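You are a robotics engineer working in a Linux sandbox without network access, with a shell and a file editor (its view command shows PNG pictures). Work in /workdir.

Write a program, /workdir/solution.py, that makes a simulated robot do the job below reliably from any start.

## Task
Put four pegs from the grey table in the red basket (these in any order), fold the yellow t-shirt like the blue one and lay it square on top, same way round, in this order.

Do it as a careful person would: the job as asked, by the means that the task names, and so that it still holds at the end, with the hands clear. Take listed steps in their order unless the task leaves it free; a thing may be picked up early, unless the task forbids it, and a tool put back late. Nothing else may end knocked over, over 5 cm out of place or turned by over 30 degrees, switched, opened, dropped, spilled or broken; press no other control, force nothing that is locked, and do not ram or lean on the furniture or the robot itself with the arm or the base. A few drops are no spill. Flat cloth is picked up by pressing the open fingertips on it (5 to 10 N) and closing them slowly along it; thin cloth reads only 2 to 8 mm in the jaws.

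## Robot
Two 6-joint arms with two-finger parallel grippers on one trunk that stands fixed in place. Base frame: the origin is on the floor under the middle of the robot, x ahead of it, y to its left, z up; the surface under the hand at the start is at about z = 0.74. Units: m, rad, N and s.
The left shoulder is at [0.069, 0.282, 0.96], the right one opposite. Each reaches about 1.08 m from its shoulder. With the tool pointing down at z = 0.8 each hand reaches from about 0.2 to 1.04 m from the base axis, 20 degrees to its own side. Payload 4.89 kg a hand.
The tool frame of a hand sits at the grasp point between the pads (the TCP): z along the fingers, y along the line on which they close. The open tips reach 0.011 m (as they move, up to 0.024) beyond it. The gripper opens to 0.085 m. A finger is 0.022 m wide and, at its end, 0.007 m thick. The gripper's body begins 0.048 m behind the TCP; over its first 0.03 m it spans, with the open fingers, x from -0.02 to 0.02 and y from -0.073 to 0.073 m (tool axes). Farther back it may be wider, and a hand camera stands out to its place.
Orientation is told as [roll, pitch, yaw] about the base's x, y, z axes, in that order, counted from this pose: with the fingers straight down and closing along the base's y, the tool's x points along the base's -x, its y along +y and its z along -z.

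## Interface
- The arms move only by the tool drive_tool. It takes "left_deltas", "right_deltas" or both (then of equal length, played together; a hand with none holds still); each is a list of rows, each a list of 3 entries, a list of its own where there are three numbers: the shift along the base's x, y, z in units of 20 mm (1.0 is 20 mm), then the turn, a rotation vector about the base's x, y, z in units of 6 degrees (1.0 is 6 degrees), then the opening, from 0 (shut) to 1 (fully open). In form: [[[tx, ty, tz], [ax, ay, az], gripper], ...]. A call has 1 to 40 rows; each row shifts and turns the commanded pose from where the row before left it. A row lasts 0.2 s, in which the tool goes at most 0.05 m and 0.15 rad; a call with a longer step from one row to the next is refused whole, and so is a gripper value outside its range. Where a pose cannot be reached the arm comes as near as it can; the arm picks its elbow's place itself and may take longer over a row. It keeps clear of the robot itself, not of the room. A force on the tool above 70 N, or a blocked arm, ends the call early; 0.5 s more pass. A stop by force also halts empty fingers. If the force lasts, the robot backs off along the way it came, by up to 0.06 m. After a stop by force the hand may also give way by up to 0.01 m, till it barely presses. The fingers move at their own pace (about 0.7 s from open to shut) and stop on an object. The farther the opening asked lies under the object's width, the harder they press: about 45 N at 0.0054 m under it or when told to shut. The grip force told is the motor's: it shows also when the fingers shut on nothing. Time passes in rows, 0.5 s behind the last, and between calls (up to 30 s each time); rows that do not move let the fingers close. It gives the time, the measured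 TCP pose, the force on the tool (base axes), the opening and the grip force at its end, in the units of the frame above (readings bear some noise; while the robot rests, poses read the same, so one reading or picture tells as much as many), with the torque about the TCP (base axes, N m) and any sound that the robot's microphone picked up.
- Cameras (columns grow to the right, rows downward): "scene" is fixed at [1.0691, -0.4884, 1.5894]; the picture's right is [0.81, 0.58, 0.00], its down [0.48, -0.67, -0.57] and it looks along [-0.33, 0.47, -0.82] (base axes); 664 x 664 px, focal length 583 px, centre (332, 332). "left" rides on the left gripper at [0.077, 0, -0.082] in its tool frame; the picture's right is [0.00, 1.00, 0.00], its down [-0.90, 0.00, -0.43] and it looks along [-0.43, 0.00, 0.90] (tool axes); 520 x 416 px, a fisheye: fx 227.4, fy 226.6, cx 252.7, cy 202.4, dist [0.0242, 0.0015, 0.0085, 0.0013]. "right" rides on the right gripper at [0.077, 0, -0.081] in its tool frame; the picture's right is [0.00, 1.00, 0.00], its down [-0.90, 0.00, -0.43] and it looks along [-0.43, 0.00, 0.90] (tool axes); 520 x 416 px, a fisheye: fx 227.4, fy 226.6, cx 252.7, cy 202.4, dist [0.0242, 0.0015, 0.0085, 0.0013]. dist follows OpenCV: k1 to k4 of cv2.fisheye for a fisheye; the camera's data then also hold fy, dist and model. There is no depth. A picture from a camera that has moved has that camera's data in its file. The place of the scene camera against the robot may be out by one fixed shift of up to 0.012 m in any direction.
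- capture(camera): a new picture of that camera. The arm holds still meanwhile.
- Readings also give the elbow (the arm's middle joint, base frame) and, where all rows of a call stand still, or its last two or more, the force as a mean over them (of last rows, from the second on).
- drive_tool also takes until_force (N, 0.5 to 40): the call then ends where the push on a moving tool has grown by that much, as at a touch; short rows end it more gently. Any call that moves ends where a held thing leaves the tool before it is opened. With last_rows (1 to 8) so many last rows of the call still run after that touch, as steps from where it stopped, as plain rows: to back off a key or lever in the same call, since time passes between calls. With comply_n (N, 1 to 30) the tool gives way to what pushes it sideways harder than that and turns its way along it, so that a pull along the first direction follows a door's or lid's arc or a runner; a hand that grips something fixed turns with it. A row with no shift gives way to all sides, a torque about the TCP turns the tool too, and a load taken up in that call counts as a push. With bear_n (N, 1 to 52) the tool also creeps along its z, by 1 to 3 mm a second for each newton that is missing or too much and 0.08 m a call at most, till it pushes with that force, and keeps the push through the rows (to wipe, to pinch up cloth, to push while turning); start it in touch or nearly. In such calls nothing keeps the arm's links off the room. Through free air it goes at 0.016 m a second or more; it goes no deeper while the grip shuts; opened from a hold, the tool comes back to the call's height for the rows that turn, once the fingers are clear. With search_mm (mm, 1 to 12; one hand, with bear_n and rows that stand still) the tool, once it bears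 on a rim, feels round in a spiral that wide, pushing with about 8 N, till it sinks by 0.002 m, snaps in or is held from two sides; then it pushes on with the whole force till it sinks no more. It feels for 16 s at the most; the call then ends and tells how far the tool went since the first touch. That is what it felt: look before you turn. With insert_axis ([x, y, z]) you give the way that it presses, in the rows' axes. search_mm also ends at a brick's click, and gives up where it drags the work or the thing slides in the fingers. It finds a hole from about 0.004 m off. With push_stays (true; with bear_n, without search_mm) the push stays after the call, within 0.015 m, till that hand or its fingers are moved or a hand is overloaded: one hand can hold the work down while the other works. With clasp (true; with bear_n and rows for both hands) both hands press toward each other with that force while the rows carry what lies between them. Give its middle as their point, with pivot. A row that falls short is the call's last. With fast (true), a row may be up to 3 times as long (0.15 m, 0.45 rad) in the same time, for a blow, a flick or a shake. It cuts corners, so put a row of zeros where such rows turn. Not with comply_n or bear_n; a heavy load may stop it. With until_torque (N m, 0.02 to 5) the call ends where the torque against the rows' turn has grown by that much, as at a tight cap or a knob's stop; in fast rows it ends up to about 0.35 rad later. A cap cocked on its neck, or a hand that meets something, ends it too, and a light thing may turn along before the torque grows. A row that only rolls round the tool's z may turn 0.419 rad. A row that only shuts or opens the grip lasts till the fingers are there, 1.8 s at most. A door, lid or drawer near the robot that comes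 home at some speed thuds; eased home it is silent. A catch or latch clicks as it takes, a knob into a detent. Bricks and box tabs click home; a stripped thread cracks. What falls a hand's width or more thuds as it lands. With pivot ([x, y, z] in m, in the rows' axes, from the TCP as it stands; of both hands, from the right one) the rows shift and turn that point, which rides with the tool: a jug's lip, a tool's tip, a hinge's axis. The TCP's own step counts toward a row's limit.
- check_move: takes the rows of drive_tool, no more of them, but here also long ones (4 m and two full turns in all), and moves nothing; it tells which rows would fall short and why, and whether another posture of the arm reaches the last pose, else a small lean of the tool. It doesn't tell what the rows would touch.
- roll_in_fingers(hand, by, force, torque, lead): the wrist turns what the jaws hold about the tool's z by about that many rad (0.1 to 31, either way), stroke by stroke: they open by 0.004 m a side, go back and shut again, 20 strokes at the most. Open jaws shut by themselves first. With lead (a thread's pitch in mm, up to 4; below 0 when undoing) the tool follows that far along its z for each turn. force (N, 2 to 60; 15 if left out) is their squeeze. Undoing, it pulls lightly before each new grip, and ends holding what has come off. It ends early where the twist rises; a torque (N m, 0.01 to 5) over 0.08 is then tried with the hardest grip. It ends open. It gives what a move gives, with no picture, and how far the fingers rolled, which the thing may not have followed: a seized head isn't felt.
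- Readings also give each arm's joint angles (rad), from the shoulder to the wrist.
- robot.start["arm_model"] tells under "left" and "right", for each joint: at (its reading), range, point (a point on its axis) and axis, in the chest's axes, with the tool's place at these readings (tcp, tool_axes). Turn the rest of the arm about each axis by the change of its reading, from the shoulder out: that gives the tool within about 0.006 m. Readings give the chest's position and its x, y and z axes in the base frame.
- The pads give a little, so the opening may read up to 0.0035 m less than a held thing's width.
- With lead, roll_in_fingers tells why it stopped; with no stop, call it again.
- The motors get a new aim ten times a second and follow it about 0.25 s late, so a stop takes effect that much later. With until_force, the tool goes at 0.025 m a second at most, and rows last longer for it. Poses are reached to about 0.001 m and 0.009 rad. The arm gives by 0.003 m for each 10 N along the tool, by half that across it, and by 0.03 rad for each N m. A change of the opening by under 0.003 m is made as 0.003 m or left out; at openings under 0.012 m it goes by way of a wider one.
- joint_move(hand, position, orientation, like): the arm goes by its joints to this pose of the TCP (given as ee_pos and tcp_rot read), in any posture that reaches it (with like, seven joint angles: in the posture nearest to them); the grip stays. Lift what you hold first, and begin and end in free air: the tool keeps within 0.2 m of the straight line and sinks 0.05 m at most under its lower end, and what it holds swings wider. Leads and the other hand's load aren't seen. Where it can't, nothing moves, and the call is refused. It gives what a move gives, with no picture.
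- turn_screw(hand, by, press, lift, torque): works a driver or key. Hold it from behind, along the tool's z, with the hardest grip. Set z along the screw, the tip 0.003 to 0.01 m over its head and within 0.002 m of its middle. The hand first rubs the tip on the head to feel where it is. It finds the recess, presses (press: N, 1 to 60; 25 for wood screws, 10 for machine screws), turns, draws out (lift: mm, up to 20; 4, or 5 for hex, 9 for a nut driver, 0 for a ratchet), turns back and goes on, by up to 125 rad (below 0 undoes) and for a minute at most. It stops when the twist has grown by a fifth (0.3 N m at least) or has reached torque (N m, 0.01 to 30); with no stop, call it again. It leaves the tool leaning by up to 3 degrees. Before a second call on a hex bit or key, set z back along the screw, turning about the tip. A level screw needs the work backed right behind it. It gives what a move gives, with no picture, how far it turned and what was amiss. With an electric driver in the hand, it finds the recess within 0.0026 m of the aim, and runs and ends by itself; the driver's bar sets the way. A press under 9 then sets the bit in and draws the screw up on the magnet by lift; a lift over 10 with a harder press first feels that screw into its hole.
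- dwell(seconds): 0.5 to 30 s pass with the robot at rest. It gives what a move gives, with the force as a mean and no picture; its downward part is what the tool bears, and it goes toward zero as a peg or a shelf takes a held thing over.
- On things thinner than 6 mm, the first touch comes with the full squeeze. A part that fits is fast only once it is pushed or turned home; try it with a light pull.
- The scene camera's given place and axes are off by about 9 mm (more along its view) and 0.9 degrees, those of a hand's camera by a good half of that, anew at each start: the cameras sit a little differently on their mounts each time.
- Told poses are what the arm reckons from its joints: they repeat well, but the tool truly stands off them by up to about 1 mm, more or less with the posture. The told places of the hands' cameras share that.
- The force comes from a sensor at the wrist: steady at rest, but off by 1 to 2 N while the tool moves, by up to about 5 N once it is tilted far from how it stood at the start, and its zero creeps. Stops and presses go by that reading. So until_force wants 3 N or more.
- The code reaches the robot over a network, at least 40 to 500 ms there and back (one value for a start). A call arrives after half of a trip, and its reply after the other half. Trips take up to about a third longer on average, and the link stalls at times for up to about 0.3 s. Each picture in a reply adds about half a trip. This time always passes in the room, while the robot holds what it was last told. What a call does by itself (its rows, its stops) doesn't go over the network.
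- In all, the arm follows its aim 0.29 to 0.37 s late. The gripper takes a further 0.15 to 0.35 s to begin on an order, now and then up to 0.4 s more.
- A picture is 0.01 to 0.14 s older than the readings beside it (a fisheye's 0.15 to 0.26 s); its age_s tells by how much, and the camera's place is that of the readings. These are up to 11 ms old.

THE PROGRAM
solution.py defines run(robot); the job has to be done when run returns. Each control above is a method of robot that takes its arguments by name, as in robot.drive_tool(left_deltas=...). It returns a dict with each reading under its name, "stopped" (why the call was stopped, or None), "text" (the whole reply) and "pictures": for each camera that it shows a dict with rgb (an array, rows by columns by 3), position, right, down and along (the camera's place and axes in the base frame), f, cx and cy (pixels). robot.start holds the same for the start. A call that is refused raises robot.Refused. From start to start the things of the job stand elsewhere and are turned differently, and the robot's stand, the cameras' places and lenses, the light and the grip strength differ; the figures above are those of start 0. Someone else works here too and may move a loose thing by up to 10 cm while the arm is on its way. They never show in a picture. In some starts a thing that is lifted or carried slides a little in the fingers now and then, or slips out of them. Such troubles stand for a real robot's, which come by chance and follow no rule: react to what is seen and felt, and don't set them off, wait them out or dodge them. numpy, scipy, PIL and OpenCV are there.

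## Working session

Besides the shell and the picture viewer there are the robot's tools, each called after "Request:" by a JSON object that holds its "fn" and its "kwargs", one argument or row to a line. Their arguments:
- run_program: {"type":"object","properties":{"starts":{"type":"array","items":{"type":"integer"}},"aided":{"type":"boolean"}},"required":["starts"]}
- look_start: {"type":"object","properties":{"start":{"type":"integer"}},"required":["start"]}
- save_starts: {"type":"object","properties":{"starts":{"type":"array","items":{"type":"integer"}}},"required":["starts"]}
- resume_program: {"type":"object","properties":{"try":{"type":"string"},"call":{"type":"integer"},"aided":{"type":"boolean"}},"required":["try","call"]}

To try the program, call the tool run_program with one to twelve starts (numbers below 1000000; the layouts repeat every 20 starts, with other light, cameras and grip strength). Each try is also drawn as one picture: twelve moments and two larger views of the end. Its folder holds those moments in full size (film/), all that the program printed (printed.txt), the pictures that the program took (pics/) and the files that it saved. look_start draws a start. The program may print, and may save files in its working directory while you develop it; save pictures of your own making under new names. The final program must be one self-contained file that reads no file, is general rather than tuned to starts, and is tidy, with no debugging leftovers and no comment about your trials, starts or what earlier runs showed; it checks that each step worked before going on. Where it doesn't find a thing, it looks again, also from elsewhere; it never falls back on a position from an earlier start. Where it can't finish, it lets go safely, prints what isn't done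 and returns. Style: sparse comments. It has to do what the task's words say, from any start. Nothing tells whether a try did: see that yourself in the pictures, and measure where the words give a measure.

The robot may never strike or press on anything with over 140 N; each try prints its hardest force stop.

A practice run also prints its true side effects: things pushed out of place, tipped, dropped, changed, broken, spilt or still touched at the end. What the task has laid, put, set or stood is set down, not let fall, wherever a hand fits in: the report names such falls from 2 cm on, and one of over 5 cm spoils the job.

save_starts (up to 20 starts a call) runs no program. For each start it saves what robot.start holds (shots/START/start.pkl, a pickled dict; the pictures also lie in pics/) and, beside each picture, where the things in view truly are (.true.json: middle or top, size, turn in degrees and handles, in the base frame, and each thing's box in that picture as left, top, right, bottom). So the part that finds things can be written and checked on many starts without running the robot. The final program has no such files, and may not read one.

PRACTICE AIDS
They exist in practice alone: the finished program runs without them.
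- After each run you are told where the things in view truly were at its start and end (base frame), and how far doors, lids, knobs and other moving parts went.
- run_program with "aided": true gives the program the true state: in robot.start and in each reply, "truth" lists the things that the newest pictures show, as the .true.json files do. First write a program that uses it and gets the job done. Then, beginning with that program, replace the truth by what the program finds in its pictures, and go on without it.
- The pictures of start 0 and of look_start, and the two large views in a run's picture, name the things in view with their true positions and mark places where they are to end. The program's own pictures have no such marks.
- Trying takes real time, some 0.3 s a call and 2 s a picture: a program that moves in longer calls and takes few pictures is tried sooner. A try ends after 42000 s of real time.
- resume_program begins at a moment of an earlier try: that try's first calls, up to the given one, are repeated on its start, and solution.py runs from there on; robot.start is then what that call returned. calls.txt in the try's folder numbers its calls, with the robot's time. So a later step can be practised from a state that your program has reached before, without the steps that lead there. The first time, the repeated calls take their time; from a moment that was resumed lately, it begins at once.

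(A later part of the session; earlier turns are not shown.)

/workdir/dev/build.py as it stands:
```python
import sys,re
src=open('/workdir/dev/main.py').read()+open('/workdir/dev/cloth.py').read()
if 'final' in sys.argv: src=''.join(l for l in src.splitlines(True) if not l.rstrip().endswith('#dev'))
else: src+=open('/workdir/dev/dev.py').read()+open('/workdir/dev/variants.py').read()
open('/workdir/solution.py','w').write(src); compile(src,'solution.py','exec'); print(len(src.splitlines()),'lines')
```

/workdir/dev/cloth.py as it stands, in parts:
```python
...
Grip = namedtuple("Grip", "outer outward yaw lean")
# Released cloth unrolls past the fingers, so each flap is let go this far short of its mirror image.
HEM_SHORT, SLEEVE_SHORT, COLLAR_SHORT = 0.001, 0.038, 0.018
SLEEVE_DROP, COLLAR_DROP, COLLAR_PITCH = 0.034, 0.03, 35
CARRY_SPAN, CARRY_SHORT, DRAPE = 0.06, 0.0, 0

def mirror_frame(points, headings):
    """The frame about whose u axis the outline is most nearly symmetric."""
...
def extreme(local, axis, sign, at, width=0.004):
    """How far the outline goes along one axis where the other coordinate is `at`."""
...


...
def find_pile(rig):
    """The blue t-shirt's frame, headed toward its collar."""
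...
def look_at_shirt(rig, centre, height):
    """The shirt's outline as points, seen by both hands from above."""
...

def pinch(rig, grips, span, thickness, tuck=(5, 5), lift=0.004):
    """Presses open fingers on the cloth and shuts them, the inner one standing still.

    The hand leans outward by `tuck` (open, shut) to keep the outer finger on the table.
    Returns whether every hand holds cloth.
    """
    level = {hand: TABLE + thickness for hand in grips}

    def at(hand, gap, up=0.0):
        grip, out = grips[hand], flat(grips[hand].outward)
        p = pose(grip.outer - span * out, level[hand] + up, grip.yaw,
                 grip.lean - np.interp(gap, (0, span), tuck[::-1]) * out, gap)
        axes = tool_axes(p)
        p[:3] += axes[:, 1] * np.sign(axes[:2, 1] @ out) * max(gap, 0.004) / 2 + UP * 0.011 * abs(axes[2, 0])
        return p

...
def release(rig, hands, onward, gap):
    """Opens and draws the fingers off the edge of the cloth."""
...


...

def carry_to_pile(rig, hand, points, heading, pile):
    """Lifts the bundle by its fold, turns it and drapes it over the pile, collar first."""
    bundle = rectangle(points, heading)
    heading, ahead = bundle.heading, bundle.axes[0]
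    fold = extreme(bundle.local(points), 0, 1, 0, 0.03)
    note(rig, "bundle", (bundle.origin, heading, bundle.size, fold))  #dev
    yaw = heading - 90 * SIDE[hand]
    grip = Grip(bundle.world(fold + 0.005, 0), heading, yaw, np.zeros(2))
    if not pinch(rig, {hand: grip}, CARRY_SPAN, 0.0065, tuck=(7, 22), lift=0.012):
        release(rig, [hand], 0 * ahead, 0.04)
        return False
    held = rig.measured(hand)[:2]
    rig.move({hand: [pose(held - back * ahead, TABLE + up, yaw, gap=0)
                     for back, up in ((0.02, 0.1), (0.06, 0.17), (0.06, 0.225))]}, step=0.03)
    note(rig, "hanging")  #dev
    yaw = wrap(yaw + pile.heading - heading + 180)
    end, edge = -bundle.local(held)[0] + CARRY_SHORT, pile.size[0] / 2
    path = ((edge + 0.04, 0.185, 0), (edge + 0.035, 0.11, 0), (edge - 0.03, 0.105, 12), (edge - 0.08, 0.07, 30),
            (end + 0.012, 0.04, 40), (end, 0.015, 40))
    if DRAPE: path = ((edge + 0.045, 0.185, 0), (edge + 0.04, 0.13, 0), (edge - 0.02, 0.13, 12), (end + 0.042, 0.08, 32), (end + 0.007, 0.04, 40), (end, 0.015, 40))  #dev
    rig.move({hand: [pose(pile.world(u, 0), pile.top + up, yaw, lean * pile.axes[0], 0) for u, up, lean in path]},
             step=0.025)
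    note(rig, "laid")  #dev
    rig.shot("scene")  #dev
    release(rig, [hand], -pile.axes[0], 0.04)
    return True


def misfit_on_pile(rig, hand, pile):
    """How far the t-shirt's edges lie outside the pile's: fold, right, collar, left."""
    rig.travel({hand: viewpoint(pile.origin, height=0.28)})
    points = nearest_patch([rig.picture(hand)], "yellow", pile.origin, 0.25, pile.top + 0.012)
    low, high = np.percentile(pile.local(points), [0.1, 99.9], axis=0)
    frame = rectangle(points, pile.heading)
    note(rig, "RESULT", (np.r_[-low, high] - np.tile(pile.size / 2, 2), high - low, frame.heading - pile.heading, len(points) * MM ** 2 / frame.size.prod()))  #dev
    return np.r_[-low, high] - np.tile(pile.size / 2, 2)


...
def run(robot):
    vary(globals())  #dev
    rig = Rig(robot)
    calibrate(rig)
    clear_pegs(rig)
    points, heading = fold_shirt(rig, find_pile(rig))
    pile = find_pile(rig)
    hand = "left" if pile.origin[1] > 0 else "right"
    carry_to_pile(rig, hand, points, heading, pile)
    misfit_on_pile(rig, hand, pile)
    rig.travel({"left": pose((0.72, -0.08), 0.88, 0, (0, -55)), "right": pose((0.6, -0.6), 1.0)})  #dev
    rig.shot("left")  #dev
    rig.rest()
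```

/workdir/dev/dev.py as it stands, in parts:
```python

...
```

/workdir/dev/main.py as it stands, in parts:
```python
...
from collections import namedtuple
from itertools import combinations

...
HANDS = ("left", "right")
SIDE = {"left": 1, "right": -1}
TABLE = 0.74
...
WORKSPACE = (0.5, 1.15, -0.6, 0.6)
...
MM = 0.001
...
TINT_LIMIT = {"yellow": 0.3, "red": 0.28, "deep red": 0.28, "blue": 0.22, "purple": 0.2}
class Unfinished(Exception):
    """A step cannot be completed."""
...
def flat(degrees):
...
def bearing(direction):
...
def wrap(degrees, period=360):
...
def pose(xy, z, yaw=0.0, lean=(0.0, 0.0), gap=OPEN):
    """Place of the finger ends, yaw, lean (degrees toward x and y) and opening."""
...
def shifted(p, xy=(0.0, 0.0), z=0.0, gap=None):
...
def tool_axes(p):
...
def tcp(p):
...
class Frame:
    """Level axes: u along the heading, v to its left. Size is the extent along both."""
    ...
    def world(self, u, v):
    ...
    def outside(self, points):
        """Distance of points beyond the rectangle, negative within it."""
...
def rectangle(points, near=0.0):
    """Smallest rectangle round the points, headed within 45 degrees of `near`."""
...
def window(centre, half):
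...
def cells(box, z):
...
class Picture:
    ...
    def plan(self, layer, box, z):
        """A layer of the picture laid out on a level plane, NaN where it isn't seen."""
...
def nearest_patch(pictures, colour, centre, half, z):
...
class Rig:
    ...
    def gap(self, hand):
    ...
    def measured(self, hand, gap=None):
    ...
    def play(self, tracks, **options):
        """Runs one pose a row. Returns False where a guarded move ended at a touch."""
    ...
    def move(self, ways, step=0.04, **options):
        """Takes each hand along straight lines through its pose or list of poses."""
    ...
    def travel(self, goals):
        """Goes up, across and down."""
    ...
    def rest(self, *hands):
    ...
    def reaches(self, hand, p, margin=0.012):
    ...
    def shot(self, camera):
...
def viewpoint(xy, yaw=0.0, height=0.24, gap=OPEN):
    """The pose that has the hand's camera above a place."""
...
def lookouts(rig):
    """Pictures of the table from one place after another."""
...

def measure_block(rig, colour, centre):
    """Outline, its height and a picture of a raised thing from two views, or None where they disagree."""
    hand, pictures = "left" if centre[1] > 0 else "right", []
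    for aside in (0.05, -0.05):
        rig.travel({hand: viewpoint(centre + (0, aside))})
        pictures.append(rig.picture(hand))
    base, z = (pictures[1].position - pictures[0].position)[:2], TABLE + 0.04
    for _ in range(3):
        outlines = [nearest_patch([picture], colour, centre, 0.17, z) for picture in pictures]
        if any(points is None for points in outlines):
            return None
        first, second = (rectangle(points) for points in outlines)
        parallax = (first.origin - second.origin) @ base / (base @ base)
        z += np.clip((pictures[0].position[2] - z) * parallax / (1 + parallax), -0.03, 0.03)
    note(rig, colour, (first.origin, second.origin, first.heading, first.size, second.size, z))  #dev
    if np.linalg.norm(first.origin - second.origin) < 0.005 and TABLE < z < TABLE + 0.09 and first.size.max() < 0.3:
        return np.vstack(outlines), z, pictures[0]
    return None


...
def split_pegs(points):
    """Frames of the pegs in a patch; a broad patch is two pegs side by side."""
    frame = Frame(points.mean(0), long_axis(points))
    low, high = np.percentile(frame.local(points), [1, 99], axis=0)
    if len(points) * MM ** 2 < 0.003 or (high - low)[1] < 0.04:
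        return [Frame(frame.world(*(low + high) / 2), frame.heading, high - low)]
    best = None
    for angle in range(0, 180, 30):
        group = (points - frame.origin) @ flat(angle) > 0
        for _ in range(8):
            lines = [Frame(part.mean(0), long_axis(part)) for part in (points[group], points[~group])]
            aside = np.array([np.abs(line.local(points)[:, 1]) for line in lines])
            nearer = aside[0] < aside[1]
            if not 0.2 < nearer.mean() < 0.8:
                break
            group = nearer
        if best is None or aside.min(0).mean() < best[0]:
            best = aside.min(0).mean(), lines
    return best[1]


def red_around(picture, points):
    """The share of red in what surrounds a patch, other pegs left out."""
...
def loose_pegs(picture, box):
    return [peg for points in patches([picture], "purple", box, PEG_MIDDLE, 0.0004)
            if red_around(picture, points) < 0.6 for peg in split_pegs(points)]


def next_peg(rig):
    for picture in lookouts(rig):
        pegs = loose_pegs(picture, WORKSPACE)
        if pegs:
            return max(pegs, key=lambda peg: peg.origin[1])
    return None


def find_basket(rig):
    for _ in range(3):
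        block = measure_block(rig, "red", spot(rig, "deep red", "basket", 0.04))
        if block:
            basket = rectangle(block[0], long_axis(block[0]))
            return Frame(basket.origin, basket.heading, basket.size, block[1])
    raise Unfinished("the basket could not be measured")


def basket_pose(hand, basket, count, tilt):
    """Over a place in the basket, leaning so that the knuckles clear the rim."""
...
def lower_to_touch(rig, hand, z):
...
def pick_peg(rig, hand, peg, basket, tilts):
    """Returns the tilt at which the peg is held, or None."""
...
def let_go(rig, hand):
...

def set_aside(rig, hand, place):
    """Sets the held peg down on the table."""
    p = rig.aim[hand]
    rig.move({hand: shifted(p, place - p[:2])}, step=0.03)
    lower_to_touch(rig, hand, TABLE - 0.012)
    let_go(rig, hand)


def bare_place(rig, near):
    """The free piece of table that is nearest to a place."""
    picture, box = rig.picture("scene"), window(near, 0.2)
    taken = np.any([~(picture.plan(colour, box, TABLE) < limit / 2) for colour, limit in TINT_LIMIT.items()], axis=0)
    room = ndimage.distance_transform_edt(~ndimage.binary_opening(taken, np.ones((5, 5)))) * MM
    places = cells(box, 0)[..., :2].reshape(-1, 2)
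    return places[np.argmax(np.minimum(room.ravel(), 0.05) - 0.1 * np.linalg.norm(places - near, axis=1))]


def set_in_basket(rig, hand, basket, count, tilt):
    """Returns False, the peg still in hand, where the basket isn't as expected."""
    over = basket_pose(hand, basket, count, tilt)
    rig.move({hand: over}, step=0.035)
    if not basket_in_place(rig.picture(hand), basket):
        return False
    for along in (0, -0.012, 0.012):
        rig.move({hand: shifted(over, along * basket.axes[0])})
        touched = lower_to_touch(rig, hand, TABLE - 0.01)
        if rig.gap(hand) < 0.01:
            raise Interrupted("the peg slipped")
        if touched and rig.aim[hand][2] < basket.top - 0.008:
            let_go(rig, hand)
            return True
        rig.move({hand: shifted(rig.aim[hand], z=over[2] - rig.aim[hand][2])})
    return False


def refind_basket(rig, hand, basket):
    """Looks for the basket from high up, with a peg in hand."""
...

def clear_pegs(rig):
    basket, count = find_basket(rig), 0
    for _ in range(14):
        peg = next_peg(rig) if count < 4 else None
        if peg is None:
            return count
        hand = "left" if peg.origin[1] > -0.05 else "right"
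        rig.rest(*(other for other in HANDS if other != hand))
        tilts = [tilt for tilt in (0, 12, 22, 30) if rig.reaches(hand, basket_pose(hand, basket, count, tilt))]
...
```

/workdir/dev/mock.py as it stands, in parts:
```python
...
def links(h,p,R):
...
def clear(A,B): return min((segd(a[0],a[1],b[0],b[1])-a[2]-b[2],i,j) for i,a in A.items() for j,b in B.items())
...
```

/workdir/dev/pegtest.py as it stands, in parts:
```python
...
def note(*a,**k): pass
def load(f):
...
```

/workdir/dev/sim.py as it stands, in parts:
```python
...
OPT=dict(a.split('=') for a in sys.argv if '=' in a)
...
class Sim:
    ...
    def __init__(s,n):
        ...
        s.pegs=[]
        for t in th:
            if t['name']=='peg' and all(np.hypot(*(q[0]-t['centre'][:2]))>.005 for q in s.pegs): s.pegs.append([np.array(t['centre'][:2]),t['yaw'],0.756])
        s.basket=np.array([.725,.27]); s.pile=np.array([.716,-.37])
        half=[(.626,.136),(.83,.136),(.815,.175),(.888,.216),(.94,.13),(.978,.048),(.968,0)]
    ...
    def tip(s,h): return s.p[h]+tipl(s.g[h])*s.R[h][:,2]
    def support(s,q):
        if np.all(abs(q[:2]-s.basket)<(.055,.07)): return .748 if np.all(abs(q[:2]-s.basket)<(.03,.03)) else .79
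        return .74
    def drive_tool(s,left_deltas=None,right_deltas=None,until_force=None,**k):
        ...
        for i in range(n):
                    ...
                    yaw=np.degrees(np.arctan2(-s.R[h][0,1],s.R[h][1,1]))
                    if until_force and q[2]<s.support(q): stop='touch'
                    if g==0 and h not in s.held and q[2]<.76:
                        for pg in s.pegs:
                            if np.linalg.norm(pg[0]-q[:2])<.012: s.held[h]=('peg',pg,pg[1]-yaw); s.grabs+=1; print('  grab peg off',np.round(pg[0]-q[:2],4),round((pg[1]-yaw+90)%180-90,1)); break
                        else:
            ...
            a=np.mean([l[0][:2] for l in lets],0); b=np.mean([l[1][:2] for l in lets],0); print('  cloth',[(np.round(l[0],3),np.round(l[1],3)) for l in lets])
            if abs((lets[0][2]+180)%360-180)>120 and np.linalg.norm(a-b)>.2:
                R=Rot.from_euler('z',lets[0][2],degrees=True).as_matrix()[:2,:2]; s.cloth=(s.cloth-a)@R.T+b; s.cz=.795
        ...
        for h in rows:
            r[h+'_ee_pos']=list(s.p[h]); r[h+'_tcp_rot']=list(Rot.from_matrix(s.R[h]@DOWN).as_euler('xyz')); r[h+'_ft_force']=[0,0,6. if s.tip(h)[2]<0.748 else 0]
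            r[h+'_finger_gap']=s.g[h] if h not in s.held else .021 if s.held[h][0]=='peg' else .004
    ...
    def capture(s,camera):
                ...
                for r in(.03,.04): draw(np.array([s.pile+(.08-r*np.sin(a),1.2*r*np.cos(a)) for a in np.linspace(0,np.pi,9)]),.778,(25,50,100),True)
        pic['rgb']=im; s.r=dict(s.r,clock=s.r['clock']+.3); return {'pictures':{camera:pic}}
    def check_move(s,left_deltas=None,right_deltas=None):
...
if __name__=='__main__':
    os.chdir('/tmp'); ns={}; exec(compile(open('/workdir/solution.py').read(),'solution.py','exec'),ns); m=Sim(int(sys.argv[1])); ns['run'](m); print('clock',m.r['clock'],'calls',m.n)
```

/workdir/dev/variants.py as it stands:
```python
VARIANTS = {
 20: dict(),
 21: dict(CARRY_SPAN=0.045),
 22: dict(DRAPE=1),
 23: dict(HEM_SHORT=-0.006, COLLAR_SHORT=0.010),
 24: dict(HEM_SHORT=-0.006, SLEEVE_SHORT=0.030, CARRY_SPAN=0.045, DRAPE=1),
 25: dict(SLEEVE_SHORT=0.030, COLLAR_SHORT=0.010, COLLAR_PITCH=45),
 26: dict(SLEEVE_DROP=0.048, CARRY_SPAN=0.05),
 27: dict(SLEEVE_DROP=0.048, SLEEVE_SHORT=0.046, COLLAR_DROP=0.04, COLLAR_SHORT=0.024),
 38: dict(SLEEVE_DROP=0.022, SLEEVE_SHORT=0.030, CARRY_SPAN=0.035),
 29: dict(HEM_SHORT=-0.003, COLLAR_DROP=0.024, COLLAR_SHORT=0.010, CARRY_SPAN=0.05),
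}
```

```bash
cd /workdir && ls runs; cat dev/e1.py | head -60; grep -n "def " dev/e2.py dev/e3.py dev/cl.py; ls runs/001* runs/002* runs/003*; sed -n '/def run/,$p' runs/002_start0/solution.py | head -50
```

```text
002_start0
003_start1
004_start15
004_start4
005_start1
005_start10
005_start15
005_start3
005_start4
005_start5
006_start18
006_start19
006_start2
006_start4
006_start7
006_start9
007_start20
007_start21
007_start22
007_start23
007_start24
007_start25
007_start26
007_start27
007_start29
007_start38

def run(robot):
    g = Rig(robot)
    T = 0.74
    # finger length calibration on the bare table with the right hand
    g.go({"right": [([0.70, -0.24, 0.90], ori(), FULL)]})
    g.go({"right": [([0.68, -0.235, 0.79], ori(90), FULL)]})
    for w in (0.085, 0.06, 0.04, 0.02, 0.0):
        g.go({"right": [([0.68, -0.235, 0.772], None, w)]}, n_min=4)
        g.go({"right": [([0.68, -0.235, 0.74], None, w)]}, step=0.002, until_force=4)
        g.say(f"touch {w}")
    g.go({"right": [([0.68, -0.235, 0.85], None, 0.04), ([0.66, 0.06, 0.85], ori(), 0.04)], "left": [([0.8, 0.25, 0.95], ori(), 0.04), ([0.875, 0.135, 0.85], ori(), 0.04)]})
    g.go({"right": ([0.655, 0.058, 0.775],), "left": ([0.875, 0.125, 0.775],)})
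    for h in HANDS:
        g.go({h: (g.p[h] - 0.03 * Z,)}, step=0.002, until_force=4)
        g.say("touch " + h)
    g.snap("left", "right")
    r = g.go({h: [(None, None, 0.04), (None, None, 0.02), (None, None, 0.0), (None, None, 0.0)] for h in HANDS}, n_min=5, bear_n=7)
    print(r["text"])
    g.say("pinched")
    g.snap("left", "right", "scene")
    g.go({h: (g.p[h] + 0.04 * Z,) for h in HANDS}, step=0.01)
    g.say("lifted")
    g.snap("left", "right", "scene")
    g.shirt()
dev/e2.py:3:def park(g):
dev/e2.py:7:def side(g, s, m, roll, yc, half=0.079, w=0.032):
dev/e2.py:28:def run(robot):
dev/e3.py:3:def park(g):
dev/e3.py:11:def truth(g, name):
dev/e3.py:15:def side(g, s, m, roll, yc, half, w=0.032):
dev/e3.py:29:def halve(g, pics, na, ln, pitch, w):
dev/e3.py:54:def carry(g, pics, w, l1, pitch, low):
dev/e3.py:105:def run(robot):
dev/cl.py:5:def flat(deg):
dev/cl.py:9:def lean(R, toward, deg):
dev/cl.py:14:def by_inner(c, n, R, gap):
dev/cl.py:20:def pinch(g, spec, w=0.032, press=7.0, thick=0.0025, l0=5, l1=5, lift=0.008):
dev/cl.py:24:    def pose(h, k, up=0.0):
dev/cl.py:49:def arc(g, tips, ends, rots, n=12, rise=0.9, power=1.0):
dev/cl.py:64:def release(g, hands, onward, w=0.022):
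dev/cl.py:72:def yellow(rgb):
dev/cl.py:77:def cloud(pic, z, box=(0.6, 1.05, -0.3, 0.2)):
runs/002_start0:
calls.txt
film
film.png
pics
printed.txt
solution.py

runs/003_start1:
calls.txt
film
film.png
pics
printed.txt
solution.py
def run(robot):
    print(os.getcwd(), [m for m in dir(robot) if not m.startswith('_')])
    s=robot.start
    print(s.keys())
    def go(hand,p,cur,**k):
        d=np.array(p)-np.array(cur); n=int(np.ceil(np.linalg.norm(d)/0.04))
        rows=[[list(d/n/0.02),[0,0,0],1.0]]*n
        t=time.time()
        r=robot.drive_tool(**{hand+'_deltas':rows},**k)
        print(time.time()-t, r['text'], list(r.get('pictures',{}).keys()), r.keys())
        return r
    r=go('right',[0.78,-0.37,0.86],s['right_ee_pos'])
    t=time.time(); c=robot.capture(camera='right'); print(time.time()-t,c['text'],c.keys(),c['pictures'].keys())
    r=go('right',[0.97,-0.05,0.80],r['right_ee_pos'])
    robot.capture(camera='right')
    r=go('right',[0.85,-0.05,0.90],r['right_ee_pos'])
    robot.capture(camera='right')
    r=robot.check_move(left_deltas=[[[0,-25,-10],[0,0,0],1]])
    print(r)
    print(s.get('truth'))ls: cannot access 'runs/001*': No such file or directory
```

```bash
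cd /workdir && sed -n 54,135p dev/e3.py; sed -n '/def run/,$p' runs/004_start4/solution.py | head -40; grep -n "spin\|twist\|yaw" runs/004_start4/printed.txt | head
```

```text
def carry(g, pics, w, l1, pitch, low):
    c = np.vstack([cloud(pics[0], 0.752), cloud(pics[1], 0.752)])
    yc = (np.percentile(c[:, 1], 1) + np.percentile(c[:, 1], 99)) / 2
    mid = c[abs(c[:, 1] - yc) < 0.03]
    xf = np.percentile(mid[:, 0], 99.3)
    blue = truth(g, "folded blue t-shirt")[0]["centre"]
    print("bundle", yc, xf)
    n = flat(0)
    if w is None:
        g.go({"left": ([0.70, 0.25, 0.9], lean(ori(), vec(0, -1, 0), 35), FULL), "right": ([xf - 0.085, yc, 0.82], ori(90), FULL)})
        g.go({"right": ([xf - 0.085, yc, 0.775],)})
        g.go({"right": ([xf - 0.085, yc, 0.75],)}, step=0.004, until_force=3)
        g.say("pressed")
        for a in (45, 0, -45, -90):
            g.go({"right": (None, ori(a))}, ang=0.14)
            g.say("turned")
            g.snap("scene", "left")
        g.go({"right": (g.p["right"] + 0.08 * Z,)})
        return
    g.go({"left": ([0.70, 0.25, 0.9], lean(ori(), vec(0, -1, 0), 35), FULL), "right": ([xf - 0.02, yc, 0.87], ori(90), w)})
    q = pinch(g, {"right": (vec(xf + 0.005, yc, 0), n, ori(90))}, w, thick=0.010, l0=7, l1=l1, lift=0.012)["right"]
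    g.snap("right", "left")
    W = lambda x, y, z, R: (vec(x, y, z) - tip(0) * R[:, 2], R, 0.0)
    g.go({"right": [W(q[0] - 0.02, yc, 0.84, ori(90)), W(q[0] - 0.06, yc, 0.91, ori(90)), W(q[0] - 0.06, yc, 0.965, ori(90))]}, step=0.03)
    g.say("hanging")
    g.snap("right", "left", "scene")
    x0, y0 = blue[0] - 0.089, blue[1]
    g.go({"right": [W(0.82, (yc + y0) / 2, 0.965, ori(0)), W(x0 + 0.225, y0, 0.965, ori(-90))],
          "left": [([0.70, 0.1, 0.9],), ([0.72, -0.05, 0.86], lean(ori(), vec(0, -1, 0), 55))]}, step=0.03, ang=0.14)
    g.snap("left", "scene")
    P = lambda a: lean(ori(-90), n, a)
    g.go({"right": [W(x0 + 0.21, y0, 0.92, P(0)), W(x0 + 0.15, y0, 0.92 - low, P(pitch * 0.3))]}, step=0.025)
    g.snap("left", "scene")
    g.go({"right": [W(x0 + 0.07, y0, 0.86 - low / 2, P(pitch * 0.8))]}, step=0.025)
    g.snap("left", "scene")
    g.go({"right": [W(x0 + 0.035, y0, 0.82, P(pitch)), W(x0 + 0.028, y0, 0.795, P(pitch))]}, step=0.02)
    g.say("laid")
    g.snap("right", "left", "scene")
    release(g, ["right"], -n, w=0.04)
    g.go({"right": ([0.72, y0, 0.92], ori(), FULL)})
    g.snap("right", "left")


VAR = {0.6166: ((59, 18, 30, 0.034), (0.045, 22, 40, 0.0)),
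       0.5852: ((30, 27, 30, 0.034), (0.06, 22, 40, 0.0)),
       0.6243: ((30, 27, 50, 0.028), (0.045, 7, 30, 0.03)),
       0.5792: ((72, 20, 30, 0.030), (0.06, 7, 50, 0.03)),
       0.5345: ((59, 18, 45, 0.028), (None, 0, 0, 0)),
       0.5155: ((30, 27, 40, 0.040), (0.08, 22, 50, 0.02))}


def run(robot):
    g = Rig(robot)
    H, C = VAR[round(g.p["left"][0], 4)]
    print(H, C)
    side(g, 1, 0.001, 45, -0.05, 0.083)
    g.go({"left": ([0.76, 0.12, 0.88], ori(), None), "right": ([0.74, -0.24, 0.88], ori(), None)}, step=0.048)
    g.snap("scene")
    g.shirt()
    yc = truth(g, "yellow t-shirt")[0]["own_corners"][0][1] + 0.135
    side(g, -1, 0.001, 45, yc, 0.083)
    halve(g, park(g), *H)
    carry(g, park(g), *C)
    park(g)
def run(robot):
    g = Rig(robot)
    v = 0 if abs(g.p["left"][0] - 0.6166) < 0.002 else 1
    m, roll = [(0.003, 45), (-0.006, 20)][v]
    side(g, 1, m, roll, -0.05)
    t = [t for t in g.truth if t["name"] == "yellow t-shirt"][0]
    yc = t["own_corners"][0][1] + 0.135
    side(g, -1, m, roll, yc)
```

```bash
cd /workdir && python3 - <<'E'
s=open('dev/main.py').read()
s=s.replace("red_around(picture, points) < 0.6","red_around(picture, points) < 0.85")
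s=s.replace("if len(points) * MM ** 2 < 0.003 or (high - low)[1] < 0.04:","if len(points) * MM ** 2 < 0.0024 or (high - low)[1] < 0.036:")
old=s[s.index('def next_peg'):s.index('def find_basket')]
s=s.replace(old,'''def next_peg(rig, box, skip):
    for picture in islice(lookouts(rig), skip, None):
        pegs = loose_pegs(picture, box)
        if pegs:
            return max(pegs, key=lambda peg: peg.origin[1])
    return None


''')
s=s.replace("from itertools import combinations","from itertools import combinations, islice")
old=s[s.index('def measure_block'):s.index('    base, z = (pictures[1]')]
s=s.replace(old,'''def measure_block(rig, colour, centre):
    """Outline, its height and a picture of a raised thing from two views, or None where they disagree."""
    hand, pictures = "left" if centre[1] > 0 else "right", []
    for aside in (0, 0.05, -0.05):
        rig.travel({hand: viewpoint(centre + (0, aside))})
        pictures = [*pictures[-1:], rig.picture(hand)]
        points = nearest_patch(pictures[-1:], colour, centre, 0.2, TABLE + 0.04)
        if points is None:
            return None
        centre = (points.min(0) + points.max(0)) / 2
''')
old=s[s.index('def bare_place'):s.index('def set_in_basket')]
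s=s.replace(old,'''def bare_place(picture, near):
    """The free piece of table that is nearest to a place."""
    box = window(near, 0.2)
    taken = np.any([~(picture.plan(colour, box, TABLE) < limit / 2) for colour, limit in TINT_LIMIT.items()], axis=0)
    room = ndimage.distance_transform_edt(~ndimage.binary_opening(taken, np.ones((5, 5)))) * MM
    places = cells(box, 0)[..., :2].reshape(-1, 2)
    return places[np.argmax(np.minimum(room.ravel(), 0.05) - 0.1 * np.linalg.norm(places - near, axis=1))]


''')
old=s[s.index('def set_aside'):s.index('def bare_place')]
s=s.replace(old,'')
s=s.replace('def set_in_basket','''def hand_on(rig, hand, tilt):
    """Sets the held peg down where the other hand can reach it."""
    near = np.array([0.72, -SIDE[hand] * 0.12])
    yaw = bearing(near - (0.06, SIDE[hand] * 0.42))
    rig.travel({hand: pose(near, TABLE + 0.24, yaw, 20 * flat(yaw), gap=0)})
    place = bare_place(rig.picture(hand), near)
    rig.travel({hand: pose(place, TABLE + 0.05, yaw, tilt * flat(yaw), gap=0)})
    lower_to_touch(rig, hand, TABLE - 0.012)
    let_go(rig, hand)


def set_in_basket''')
old=s[s.index('def clear_pegs'):]
s=s.replace(old,'''def move_peg(rig, peg, basket, count):
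    """Returns whether the peg went in, and the basket as last seen."""
    hand = "left" if peg.origin[1] > -0.05 else "right"
    rig.rest(*(other for other in HANDS if other != hand))
    tilts = [tilt for tilt in (0, 12, 22, 30) if rig.reaches(hand, basket_pose(hand, basket, count, tilt))]
    try:
        tilt = pick_peg(rig, hand, peg, basket, tilts or (12, 22, 30))
        if tilt is None:
            let_go(rig, hand)
            return False, basket
        for _ in range(3):
            if not rig.reaches(hand, basket_pose(hand, basket, count, tilt)):
                break
            if set_in_basket(rig, hand, basket, count, tilt):
                return True, basket
            basket = refind_basket(rig, hand, basket)
        hand_on(rig, hand, tilt)
        return False, basket
    except Interrupted:
        carrying = rig.aim[hand][6] == 0
        if carrying and rig.gap(hand) > 0.01:
            lower_to_touch(rig, hand, TABLE - 0.012)
        went_in = carrying and basket.outside(rig.aim[hand][:2]) < -0.02
        let_go(rig, hand)
        return went_in, find_basket(rig)


def clear_pegs(rig):
    basket, count, went_in = find_basket(rig), 0, True
    for _ in range(14):
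        peg = next_peg(rig, WORKSPACE if count < 4 else window(basket.origin, 0.16), skip=int(not went_in))
        if peg is None:
            if count < 4:
                print(f"Only {count} pegs were seen to go in, but no other lies on the table.")
            return
        went_in, basket = move_peg(rig, peg, basket, count % 4)
        count += went_in
    raise Unfinished("a peg is still on the table")
''')
open('dev/main.py','w').write(s)

s=open('dev/cloth.py').read()
s=s.replace("CARRY_SPAN, CARRY_SHORT, DRAPE = 0.06, 0.0, 0","CARRY_SPAN, CARRY_SHORT, CARRY_TUCK, CARRY_ASIDE, MODE, AFTER = 0.045, -0.008, (7, 45), 0.048, 'two', ''")
s=s.replace("HEM_SHORT, SLEEVE_SHORT, COLLAR_SHORT = 0.001, 0.038, 0.018","HEM_SHORT, SLEEVE_SHORT, COLLAR_SHORT = -0.002, 0.038, 0.012")
s=s.replace("def pinch(rig, grips, span, thickness, tuck=(5, 5), lift=0.004):","def pinch(rig, grips, span, thickness, tuck=(5, 5), lift=0.004, scoop=False):")
s=s.replace('''        p = pose(grip.outer - span * out, level[hand] + up, grip.yaw,
                 grip.lean - np.interp(gap, (0, span), tuck[::-1]) * out, gap)
''','''        angle = np.interp(gap, (0, span), tuck[::-1])
        up += scoop * (max(gap, 0.006) + 0.007) * np.sin(np.radians(angle))
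        p = pose(grip.outer - span * np.cos(np.radians(tuck[0])) * out, level[hand] + up, grip.yaw, grip.lean - angle * out, gap)
''')
old=s[s.index('def carry_to_pile'):s.index('def misfit_on_pile')]
s=s.replace(old,'''def bundle_frame(points, heading):
    """The bundle's frame, squared to its sides and its fold. The heading is toward the collar."""
    frame = Frame(points.mean(0), heading)
    local, places = frame.local(points), np.linspace(-0.05, 0.05, 9)
    slopes = [turn * np.polyfit(places, [sign * extreme(local, axis, sign, at) for at in places], 1)[0]
              for axis, sign, turn in ((1, 1, 1), (1, -1, 1), (0, -1, -1))]
    frame = Frame(frame.origin, heading + np.degrees(np.mean(slopes)))
    local = frame.local(points)
    left, right, fold = (np.mean([extreme(local, axis, sign, at) for at in places]) for axis, sign in ((1, 1), (1, -1), (0, -1)))
    collar = np.percentile(local[:, 0], 99.5)
    note(None, "bundle", (frame.world((collar - fold) / 2, (left - right) / 2), frame.heading, np.degrees(slopes), collar + fold, left + right))  #dev
    return Frame(frame.world((collar - fold) / 2, (left - right) / 2), frame.heading, (collar + fold, left + right))


def swivel(rig, hand, bundle, place, heading, level=TABLE):
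    """Presses the open fingers on the bundle, and slides and turns it where it lies."""
    turn = wrap(heading - bundle.heading + 90 * SIDE[hand]) - 90 * SIDE[hand] if level > TABLE else -(-(heading - bundle.heading) % 360)
    yaw = wrap(bundle.heading + 90, 180) % 180
    rig.travel({hand: pose(bundle.origin, level + 0.04, yaw)})
    if not lower_to_touch(rig, hand, level - 0.01):
        raise Unfinished("the folded t-shirt was not felt")
    rig.move({hand: pose(place, rig.aim[hand][2], yaw + turn)}, step=0.01)
    note(rig, "swivelled", (yaw, turn))  #dev
    rig.move({hand: [shifted(rig.aim[hand], z=0.02), shifted(rig.aim[hand], z=0.1)]}, step=0.02)


def drape(rig, held, pile, yaws, leans, tilt):
    end, edge = np.mean([u for u, v in held.values()]) + CARRY_SHORT, pile.size[0] / 2
    path = ((edge + 0.04, 0.185, 0), (edge + 0.035, 0.125, 0), (edge - 0.02, 0.12, 0.3), (end + 0.042, 0.075, 0.8), (end + 0.008, 0.04, 1), (end, 0.015, 1))
    rig.move({hand: [pose(pile.world(u, held[hand][1]), pile.top + up, yaws[hand], leans[hand] + np.interp(k, (0, 1), tilt) * pile.axes[0], 0)
                     for u, up, k in path] for hand in held}, step=0.025)
    note(rig, "laid")  #dev
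    rig.shot("scene")  #dev
    release(rig, held, -pile.axes[0], 0.036)


def carry_old(rig, hand, bundle, pile):
    ahead, heading = -bundle.axes[0], wrap(bundle.heading + 180)
    yaw = heading - 90 * SIDE[hand]
    grip = Grip(bundle.world(-bundle.size[0] / 2 - 0.005, 0), heading, yaw, np.zeros(2))
    pinch(rig, {hand: grip}, CARRY_SPAN, 0.0065, tuck=(7, 22), lift=0.012)
    held = rig.measured(hand)[:2]
    rig.move({hand: [pose(held - back * ahead, TABLE + up, yaw, gap=0)
                     for back, up in ((0.02, 0.1), (0.06, 0.17), (0.06, 0.225))]}, step=0.03)
    drape(rig, {hand: (bundle.local(held)[0], 0)}, pile, {hand: wrap(yaw + pile.heading - bundle.heading)}, {hand: np.zeros(2)}, (0, 40))


def carry_to_pile(rig, bundle, pile):
    """Lifts the bundle by its fold and drapes it over the pile, collar first."""
    sides = SIDE if MODE == "two" else {"right": 0}
    yaws = {hand: bundle.heading - 90 * SIDE[hand] for hand in sides}
    grips = {hand: Grip(bundle.world(-bundle.size[0] / 2 - 0.005, s * CARRY_ASIDE), bundle.heading + 180, yaws[hand],
                        16 * abs(s) * flat(yaws[hand])) for hand, s in sides.items()}
    rig.travel({hand: pose(bundle.world(-0.06, 0.15 * s), TABLE + 0.18, yaws[hand]) if hand in sides else pose((0.6, 0.3), 1.0) for hand, s in SIDE.items()})
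    if not pinch(rig, grips, CARRY_SPAN, 0.0, tuck=CARRY_TUCK, lift=0.012, scoop=True):
        release(rig, grips, 0 * bundle.axes[0], 0.04)
        return False
    rig.shot("scene")  #dev
    held = {hand: bundle.local(rig.measured(hand)[:2]) for hand in grips}
    rig.move({hand: [pose(bundle.world(u + ahead, v), TABLE + up, yaws[hand], grips[hand].lean + lean * bundle.axes[0], 0)
                     for ahead, up, lean in ((0.015, 0.08, CARRY_TUCK[1]), (0.07, 0.16, 25), (0.13, 0.225, 20))] for hand, (u, v) in held.items()}, step=0.03)
    note(rig, "hanging")  #dev
    rig.shot("scene")  #dev
    yaws = {hand: pile.heading - 90 * SIDE[hand] for hand in grips}
    drape(rig, held, pile, yaws, {hand: 16 * abs(s) * flat(yaws[hand]) for hand, s in sides.items()}, (20, 45))
    rig.move({hand: shifted(rig.aim[hand], 0.08 * s * pile.axes[1], 0.05) for hand, s in sides.items()})
    rig.rest("left")
    return True


def spread(rig, hand, pile, u, yaw, gaps):
    rig.travel({hand: pose(pile.world(u, 0), pile.top + 0.045, yaw, gap=gaps[0])})
    lower_to_touch(rig, hand, pile.top - 0.01)
    p = shifted(rig.aim[hand], z=0.001)
    rig.play({hand: [shifted(p, gap=g) for g in [*np.linspace(*gaps, 6), gaps[1], gaps[1]]]})
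    note(rig, "spread")
    rig.move({hand: [shifted(rig.aim[hand], z=0.02), shifted(rig.aim[hand], z=0.08)]}, step=0.02)


def survey(rig, hand, pile):
    for aside in (-0.035, 0.035):
        rig.travel({hand: viewpoint(pile.origin + (0.01, aside), height=0.15)})
        rig.shot(hand)
    misfit_on_pile(rig, hand, pile)


''')
old=s[s.index('    pile = find_pile(rig)\n    hand ='):]
s=s.replace(old,'''    bundle = bundle_frame(points, heading + 180)
    pile, hand = find_pile(rig), "right"
    if MODE == "old":
        carry_old(rig, hand, bundle, pile)
    else:
        swivel(rig, hand, bundle, bundle.origin + (0.02, 0), pile.heading)
        bundle = bundle_frame(look_at_shirt(rig, bundle.origin + (0.02, 0), 0.012), pile.heading)
        carry_to_pile(rig, bundle, pile)
    survey(rig, hand, pile)
    rig.travel({"left": pose((0.72, -0.08), 0.88, 0, (0, -55)), "right": pose((0.6, -0.6), 1.0)})  #dev
    rig.shot("left")  #dev
    if AFTER:
        rig.rest("left")
        if AFTER == "spread":
            spread(rig, hand, pile, -0.035, 90, (0.055, 0.075))
            spread(rig, hand, pile, 0.01, 0, (0.06, 0.08))
        else:
            swivel(rig, hand, pile, pile.origin + (0.012, 0), pile.heading + 8, pile.top)
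        survey(rig, hand, pile)
    rig.rest()
''')
open('dev/cloth.py','w').write(s)
open('dev/variants.py','w').write('''

VARIANTS = {
 40: dict(MODE="old", CARRY_SHORT=-0.017, AFTER="spread"),
 41: dict(MODE="old", CARRY_SHORT=-0.017, COLLAR_SHORT=0.004, AFTER="nudge"),
 42: dict(),
 43: dict(CARRY_SPAN=0.035, AFTER="nudge"),
 44: dict(CARRY_TUCK=(25, 50), COLLAR_SHORT=0.006),
 45: dict(CARRY_TUCK=(25, 50), CARRY_SPAN=0.035),
 46: dict(CARRY_TUCK=(7, 22), CARRY_SPAN=0.035, COLLAR_SHORT=0.006),
 47: dict(CARRY_TUCK=(35, 50), CARRY_SPAN=0.04),
 48: dict(MODE="one", CARRY_TUCK=(20, 50)),
 56: dict(CARRY_TUCK=(15, 45), CARRY_SPAN=0.03, CARRY_ASIDE=0.06),
}
''')
E
cat >> dev/sim.py <<'E'
E
python3 - <<'E'
s=open('/workdir/dev/sim.py').read()
s=s.replace("""                    if until_force and q[2]<s.support(q): stop='touch'
""","""                    if until_force and q[2]<s.support(q): stop='touch'
                    if g==1 and not until_force and q[2]<s.cz and np.linalg.norm(s.cloth-q[:2],axis=1).min()<.005:
                        R=Rot.from_rotvec(w).as_matrix()[:2,:2]; s.cloth=(s.cloth-(q-t)[:2])@R.T+q[:2]
""")
s=s.replace("""        return .74
""","""        return .78 if np.all(abs(q[:2]-s.pile)<.08) else .74
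""")
s=s.replace("if abs((lets[0][2]+180)%360-180)>120 and np.linalg.norm(a-b)>.2:","if lets[0][1][2]>.785 and np.linalg.norm(a-b)>.2:")
s=s.replace("    os.chdir('/tmp');","    os.makedirs(d:='/tmp/start'+OPT.get('variant','x'),exist_ok=True); os.chdir(d);")
s=s.replace("pic['rgb']=im;","pic['rgb']=im*(camera!='scene' or 'blind' not in OPT);")
s=s.replace("6. if s.tip(h)[2]<0.748 else 0","6. if s.tip(h)[2]<0.748+.012*(s.cz>.75) else 0")
open('/workdir/dev/sim.py','w').write(s)
E
python3 dev/build.py && python3 dev/sim.py 13 variant=42 | cut -c1-200; tail -12 /tmp/start42/log.txt | cut -c1-200
```

```text
991 lines
{'left': array([ 0.0055, -0.0092,  0.0029,  0.0003,  0.0066,  0.0019]), 'right': array([ 0.0055,  0.0001, -0.0015,  0.0029,  0.0022, -0.0018]), 'scene': array([-0.0015,  0.0043,  0.0042, -0.0049, -0.0
  grab peg off [-0.0003  0.0002] -0.2
  peg left at [0.741 0.271 0.749] -86
  grab peg off [-0.0002  0.0004] 0.3
  peg left at [0.709 0.269 0.749] -86
  grab peg off [-0.0012  0.    ] -0.2
  peg left at [0.737 0.271 0.749] 92
  grab peg off [-0.0013  0.0003] -0.2
  peg left at [0.713 0.269 0.749] 95
  cloth [(array([0.877, 0.127, 0.741]), array([ 0.877, -0.034,  0.774])), (array([0.646, 0.057, 0.742]), array([ 0.646, -0.004,  0.756]))]
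  cloth [(array([ 0.645, -0.157,  0.742]), array([ 0.645, -0.097,  0.756])), (array([ 0.877, -0.228,  0.741]), array([ 0.876, -0.065,  0.774]))]
  cloth [(array([0.951, 0.001, 0.747]), array([0.663, 0.   , 0.77 ])), (array([ 0.952, -0.099,  0.747]), array([ 0.663, -0.1  ,  0.77 ]))]
!! call 190 t=366.8 n=27 reach L0.891 R0.631 clear 0.025 ('box', 'box') low 0.075 ('left', 'link') at [ 0.657 -0.323  0.796] [ 0.657 -0.418  0.796]
  cloth [(array([ 0.673, -0.003,  0.751]), array([ 0.656, -0.323,  0.796])), (array([ 0.673, -0.099,  0.751]), array([ 0.656, -0.418,  0.796]))]
clock 392.7 calls 203
[ 8] bundle: (([ 0.7045, -0.0506]), -179.8509, ([-0.1415, -0.069 , 0.015 ]), 0.1803, 0.1557) | 
[ 8] blue: (([ 0.7162, -0.3701]), ([ 0.7162, -0.3701]), 1.1017, ([0.1789, 0.1637]), ([0.1789, 0.1644]), 0.7721) | 324.0 l[0.58 0.48 1. ] g0.0850 F0.0 r[ 0.7865 -0.4185 0.98 ] g0.0850 F0.0
[ 8] pile: (([ 0.7165, -0.3705]), 0.0014, ([0.181, 0.166]), 0.7721, -2.2851) | 324.0 l[0.58 0.48 1. ] g0.0850 F0.0 r[ 0.7865 -0.4185 0.98 ] g0.0850 F0.0
[ 9] odd: {'stopped': 'touch'} | 332.3 l[0.58 0.48 1. ] g0.0850 F0.0 r[ 0.7045 -0.0506 0.7388] g0.0850 F6.0
[ 9] touch: True | 332.3 l[0.58 0.48 1. ] g0.0850 F0.0 r[ 0.7045 -0.0506 0.7388] g0.0850 F6.0
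[ 9] swivelled: (90.1490, -180.1475) | 338.2 l[0.58 0.48 1. ] g0.0850 F0.0 r[ 0.7245 -0.0506 0.7388] g0.0850 F6.0
[ 9] bundle: (([ 0.7245, -0.0512]), -0.0349, ([ 0.3041, -0.307 , -0.1063]), 0.1801, 0.1565) | 
[ 9] press: {'left': 0.0, 'right': 0.0} | 354.5 l[ 0.6518 -0.0035 0.7467] g0.0450 F6.0 r[ 0.6517 -0.0988 0.7467] g0.0450 F6.0
[ 9] pinched: {'left': 0.0, 'right': 0.0} | 357.6 l[ 0.6727 -0.0034 0.7625] g0.0040 F0.0 r[ 0.6726 -0.099 0.7625] g0.0040 F0.0
[ 9] hanging: | 360.4 l[ 0.8027 -0.0035 0.965 ] g0.0040 F0.0 r[ 0.8026 -0.099 0.965 ] g0.0040 F0.0
[ 9] laid: | 366.8 l[ 0.6567 -0.3227 0.7961] g0.0040 F0.0 r[ 0.6567 -0.4183 0.7961] g0.0040 F0.0
[ 9] RESULT: (([ 0.0085, -0.005 , -0.0055, -0.004 ]), ([0.184, 0.157]), -0.0014, 0.9715) | 383.9 l[0.58 0.48 1. ] g0.0850 F0.0 r[ 0.7865 -0.3705 1.02 ] g0.0850 F0.0
```

```bash
cd /workdir && cat > /tmp/r.py <<'E'
import sys; sys.path.insert(0,'dev')
exec(open('dev/main.py').read())
from mock import links,clear
for lx,ly,yaw in((20,16,-90),(45,16,-90),(45,25,-90),(45,35,-90),(55,30,-90),(35,35,-90),(45,45,-90)):
    out=[]
    for x,z in((.845,.965),(.82,.955),(.81,.91),(.785,.90),(.66,.795)):
        p=pose((x,-.34),z,yaw,(lx,-ly),0); D,C=links('left',tcp(p),tool_axes(p))
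        q=pose((x,-.436),z,90,(lx,10),0); D2,C2=links('right',tcp(q),tool_axes(q))
        out.append(f'{D:.3f}/{clear(C,C2)[0]:.3f}')
    print(lx,ly,*out)
E
python3 /tmp/r.py
```

```text
20 16 0.902/0.017 0.882/0.017 0.867/0.017 0.848/0.017 0.757/0.017
45 16 0.845/0.013 0.827/0.013 0.816/0.013 0.800/0.013 0.727/0.013
45 25 0.826/0.033 0.808/0.033 0.798/0.033 0.781/0.033 0.709/0.033
45 35 0.809/0.054 0.791/0.054 0.782/0.054 0.765/0.054 0.695/0.054
55 30 0.811/0.039 0.794/0.039 0.787/0.039 0.771/0.039 0.709/0.039
35 35 0.821/0.059 0.802/0.059 0.791/0.059 0.773/0.059 0.694/0.059
45 45 0.799/0.076 0.781/0.076 0.774/0.076 0.757/0.076 0.689/0.076
```

```bash
cd /workdir && python3 - <<'E'
s=open('dev/cloth.py').read()
s=s.replace('''    path = ((edge + 0.04, 0.185, 0), (edge + 0.035, 0.125, 0), (edge - 0.02, 0.12, 0.3), (end + 0.042, 0.075, 0.8), (end + 0.008, 0.04, 1), (end, 0.015, 1))
''','''    path = ((edge + 0.04, 0.185, 0), (edge + 0.035, 0.125, 0), (edge - 0.02, 0.12, 0.3), (end + 0.042, 0.075, 0.8), (end + 0.008, 0.04, 1), (end, 0.015, 1))
    if MODE != "old":
        path = ((edge + 0.01, 0.17, 0), (edge + 0.012, 0.115, 0), (edge - 0.04, 0.11, 0.3), *path[3:])
''')
s=s.replace('''                        16 * abs(s) * flat(yaws[hand])) for hand, s in sides.items()}''','''                        (18 + 7 * s) * abs(s) * flat(yaws[hand])) for hand, s in sides.items()}''')
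s=s.replace("((0.015, 0.08, CARRY_TUCK[1]), (0.07, 0.16, 25), (0.13, 0.225, 20))","((0.015, 0.08, 45), (0.07, 0.15, 45), (0.13, 0.21, 45))")
s=s.replace("{hand: 16 * abs(s) * flat(yaws[hand]) for hand, s in sides.items()}, (20, 45))","{hand: (18 + 7 * s) * abs(s) * flat(yaws[hand]) for hand, s in sides.items()}, (45, 45))")
open('dev/cloth.py','w').write(s)
E
sed -i 's/s.pile=np.array(\[.716,-.37\])/s.pile=np.array([.716,-.39])/' dev/sim.py
python3 dev/build.py && for v in 40 41 42 44 47 48 56; do echo == $v; python3 dev/sim.py $((v%20)) variant=$v $([ $v = 44 ] && echo blind=1) 2>&1| grep -v "grab\|peg left\|  cloth\|^{" | cut -c1-200; grep RESULT /tmp/start$v/log.txt | cut -c1-100; done
```

```text
993 lines
== 40
clock 350.6 calls 180
[ 7] RESULT: (([ 0.0175, -0.004 , -0.0155, -0.005 ]), ([0.183, 0.157]), -0.0031, 0.9752) | 309.1 l[0
[ 8] RESULT: (([ 0.0175, -0.004 , -0.0155, -0.005 ]), ([0.183, 0.157]), -0.0031, 0.9752) | 348.0 l[0
== 41
clock 390.1 calls 205
[ 9] RESULT: (([ 0.0195, -0.0055, -0.0135, -0.0035]), ([0.187, 0.158]), -0.0003, 0.9765) | 359.8 l[0
[ 9] RESULT: (([0.0145, 0.0065, 0.0035, 0.0015]), ([0.199, 0.175]), 7.7648, 0.9762) | 387.5 l[0.58 0
== 42
clock 390.7 calls 203
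[ 9] RESULT: (([ 0.0096, -0.004 , -0.0054, -0.0039]), ([0.1848, 0.1579]), -0.1402, 0.9723) | 381.9 l
== 44
clock 375.7 calls 199
[ 9] RESULT: (([ 0.0115, -0.0005, -0.0025, -0.0045]), ([0.19 , 0.162]), -2.6032, 0.9759) | 366.9 l[0
== 47
clock 391.5 calls 205
[ 9] RESULT: (([ 0.0106, 0.0017, -0.0054, -0.0042]), ([0.1866, 0.1638]), -2.8757, 0.9730) | 382.7 l[
== 48
clock 329.2 calls 162
[ 7] RESULT: (([ 0.0085, -0.0045, -0.0055, -0.0045]), ([0.184, 0.158]), -0.0003, 0.9711) | 320.4 l[0
== 56
clock 331.2 calls 162
[ 7] RESULT: (([ 0.0095, -0.0035, -0.0055, -0.0035]), ([0.185, 0.16 ]), -0.0035, 0.9677) | 322.4 l[0
```

```bash
cd /workdir && cat > dev/piletest.py <<'E'
exec(open('/workdir/dev/pegtest.py').read().split('def one')[0]); exec(open('/workdir/dev/cloth.py').read())
for d in sorted(glob.glob('runs/007*')):
    n=int(d.split('start')[1]); L=open(d+'/log.txt').read()
    if 'blue' not in L: continue
    m=re.search(r"'left': \((\[.*?\])\), 'right': \((\[.*?\])\)",L); M=np.array(eval(m[2]))
    t=[t for c in('scene','left','right') for t in json.load(open(f'/workdir/shots/{n%20}/pics/000_{c}.true.json'))['things'] if 'blue' in t['name']][0]
    fs=[f for f in sorted(glob.glob(d+'/pics/*right.png')) if np.linalg.norm(np.array(json.load(open(f[:-4]+'.json'))['position'])[:2]-t['centre'][:2])<.09][:-1]
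    fs=[f for f in fs if int(os.path.basename(f)[:3])>100][-4:]
    for a in (fs[:2],fs[2:]):
        pts=np.vstack([nearest_patch([Picture(load(f),M)],'blue',np.array(t['centre'][:2]),.17,.771) for f in a])
        g=bundle_frame(pts,rectangle(pts).heading); print(n,np.round(g.origin-t['centre'][:2],4),round(g.heading-t['yaw']-90,1),g.size.round(3),round(mirror_frame(pts,[rectangle(pts).heading]).heading-t['yaw']-90,1))
E
python3 dev/piletest.py
```

```text
21 [-0.002  -0.0004] 0.2 [0.164 0.154] 1.1
21 [-0.0021 -0.0005] 0.1 [0.164 0.154] 1.1Traceback (most recent call last):
  File "/workdir/dev/piletest.py", line 6, in <module>
    t=[t for c in('scene','left','right') for t in json.load(open(f'/workdir/shots/{n%20}/pics/000_{c}.true.json'))['things'] if 'blue' in t['name']][0]
      ~~~~~~~~~~~~~~~~~~~~~~~~~~~~~~~~~~~~~~~~~~~~~~~~~~~~~~~~~~~~~~~~~~~~~~~~~~~~~~~~~~~~~~~~~~~~~~~~~~~~~~~~~~~~~~~~~~~~~~~~~~~~~~~~~~~~~~~~~~~~~~~^^^
IndexError: list index out of range
```

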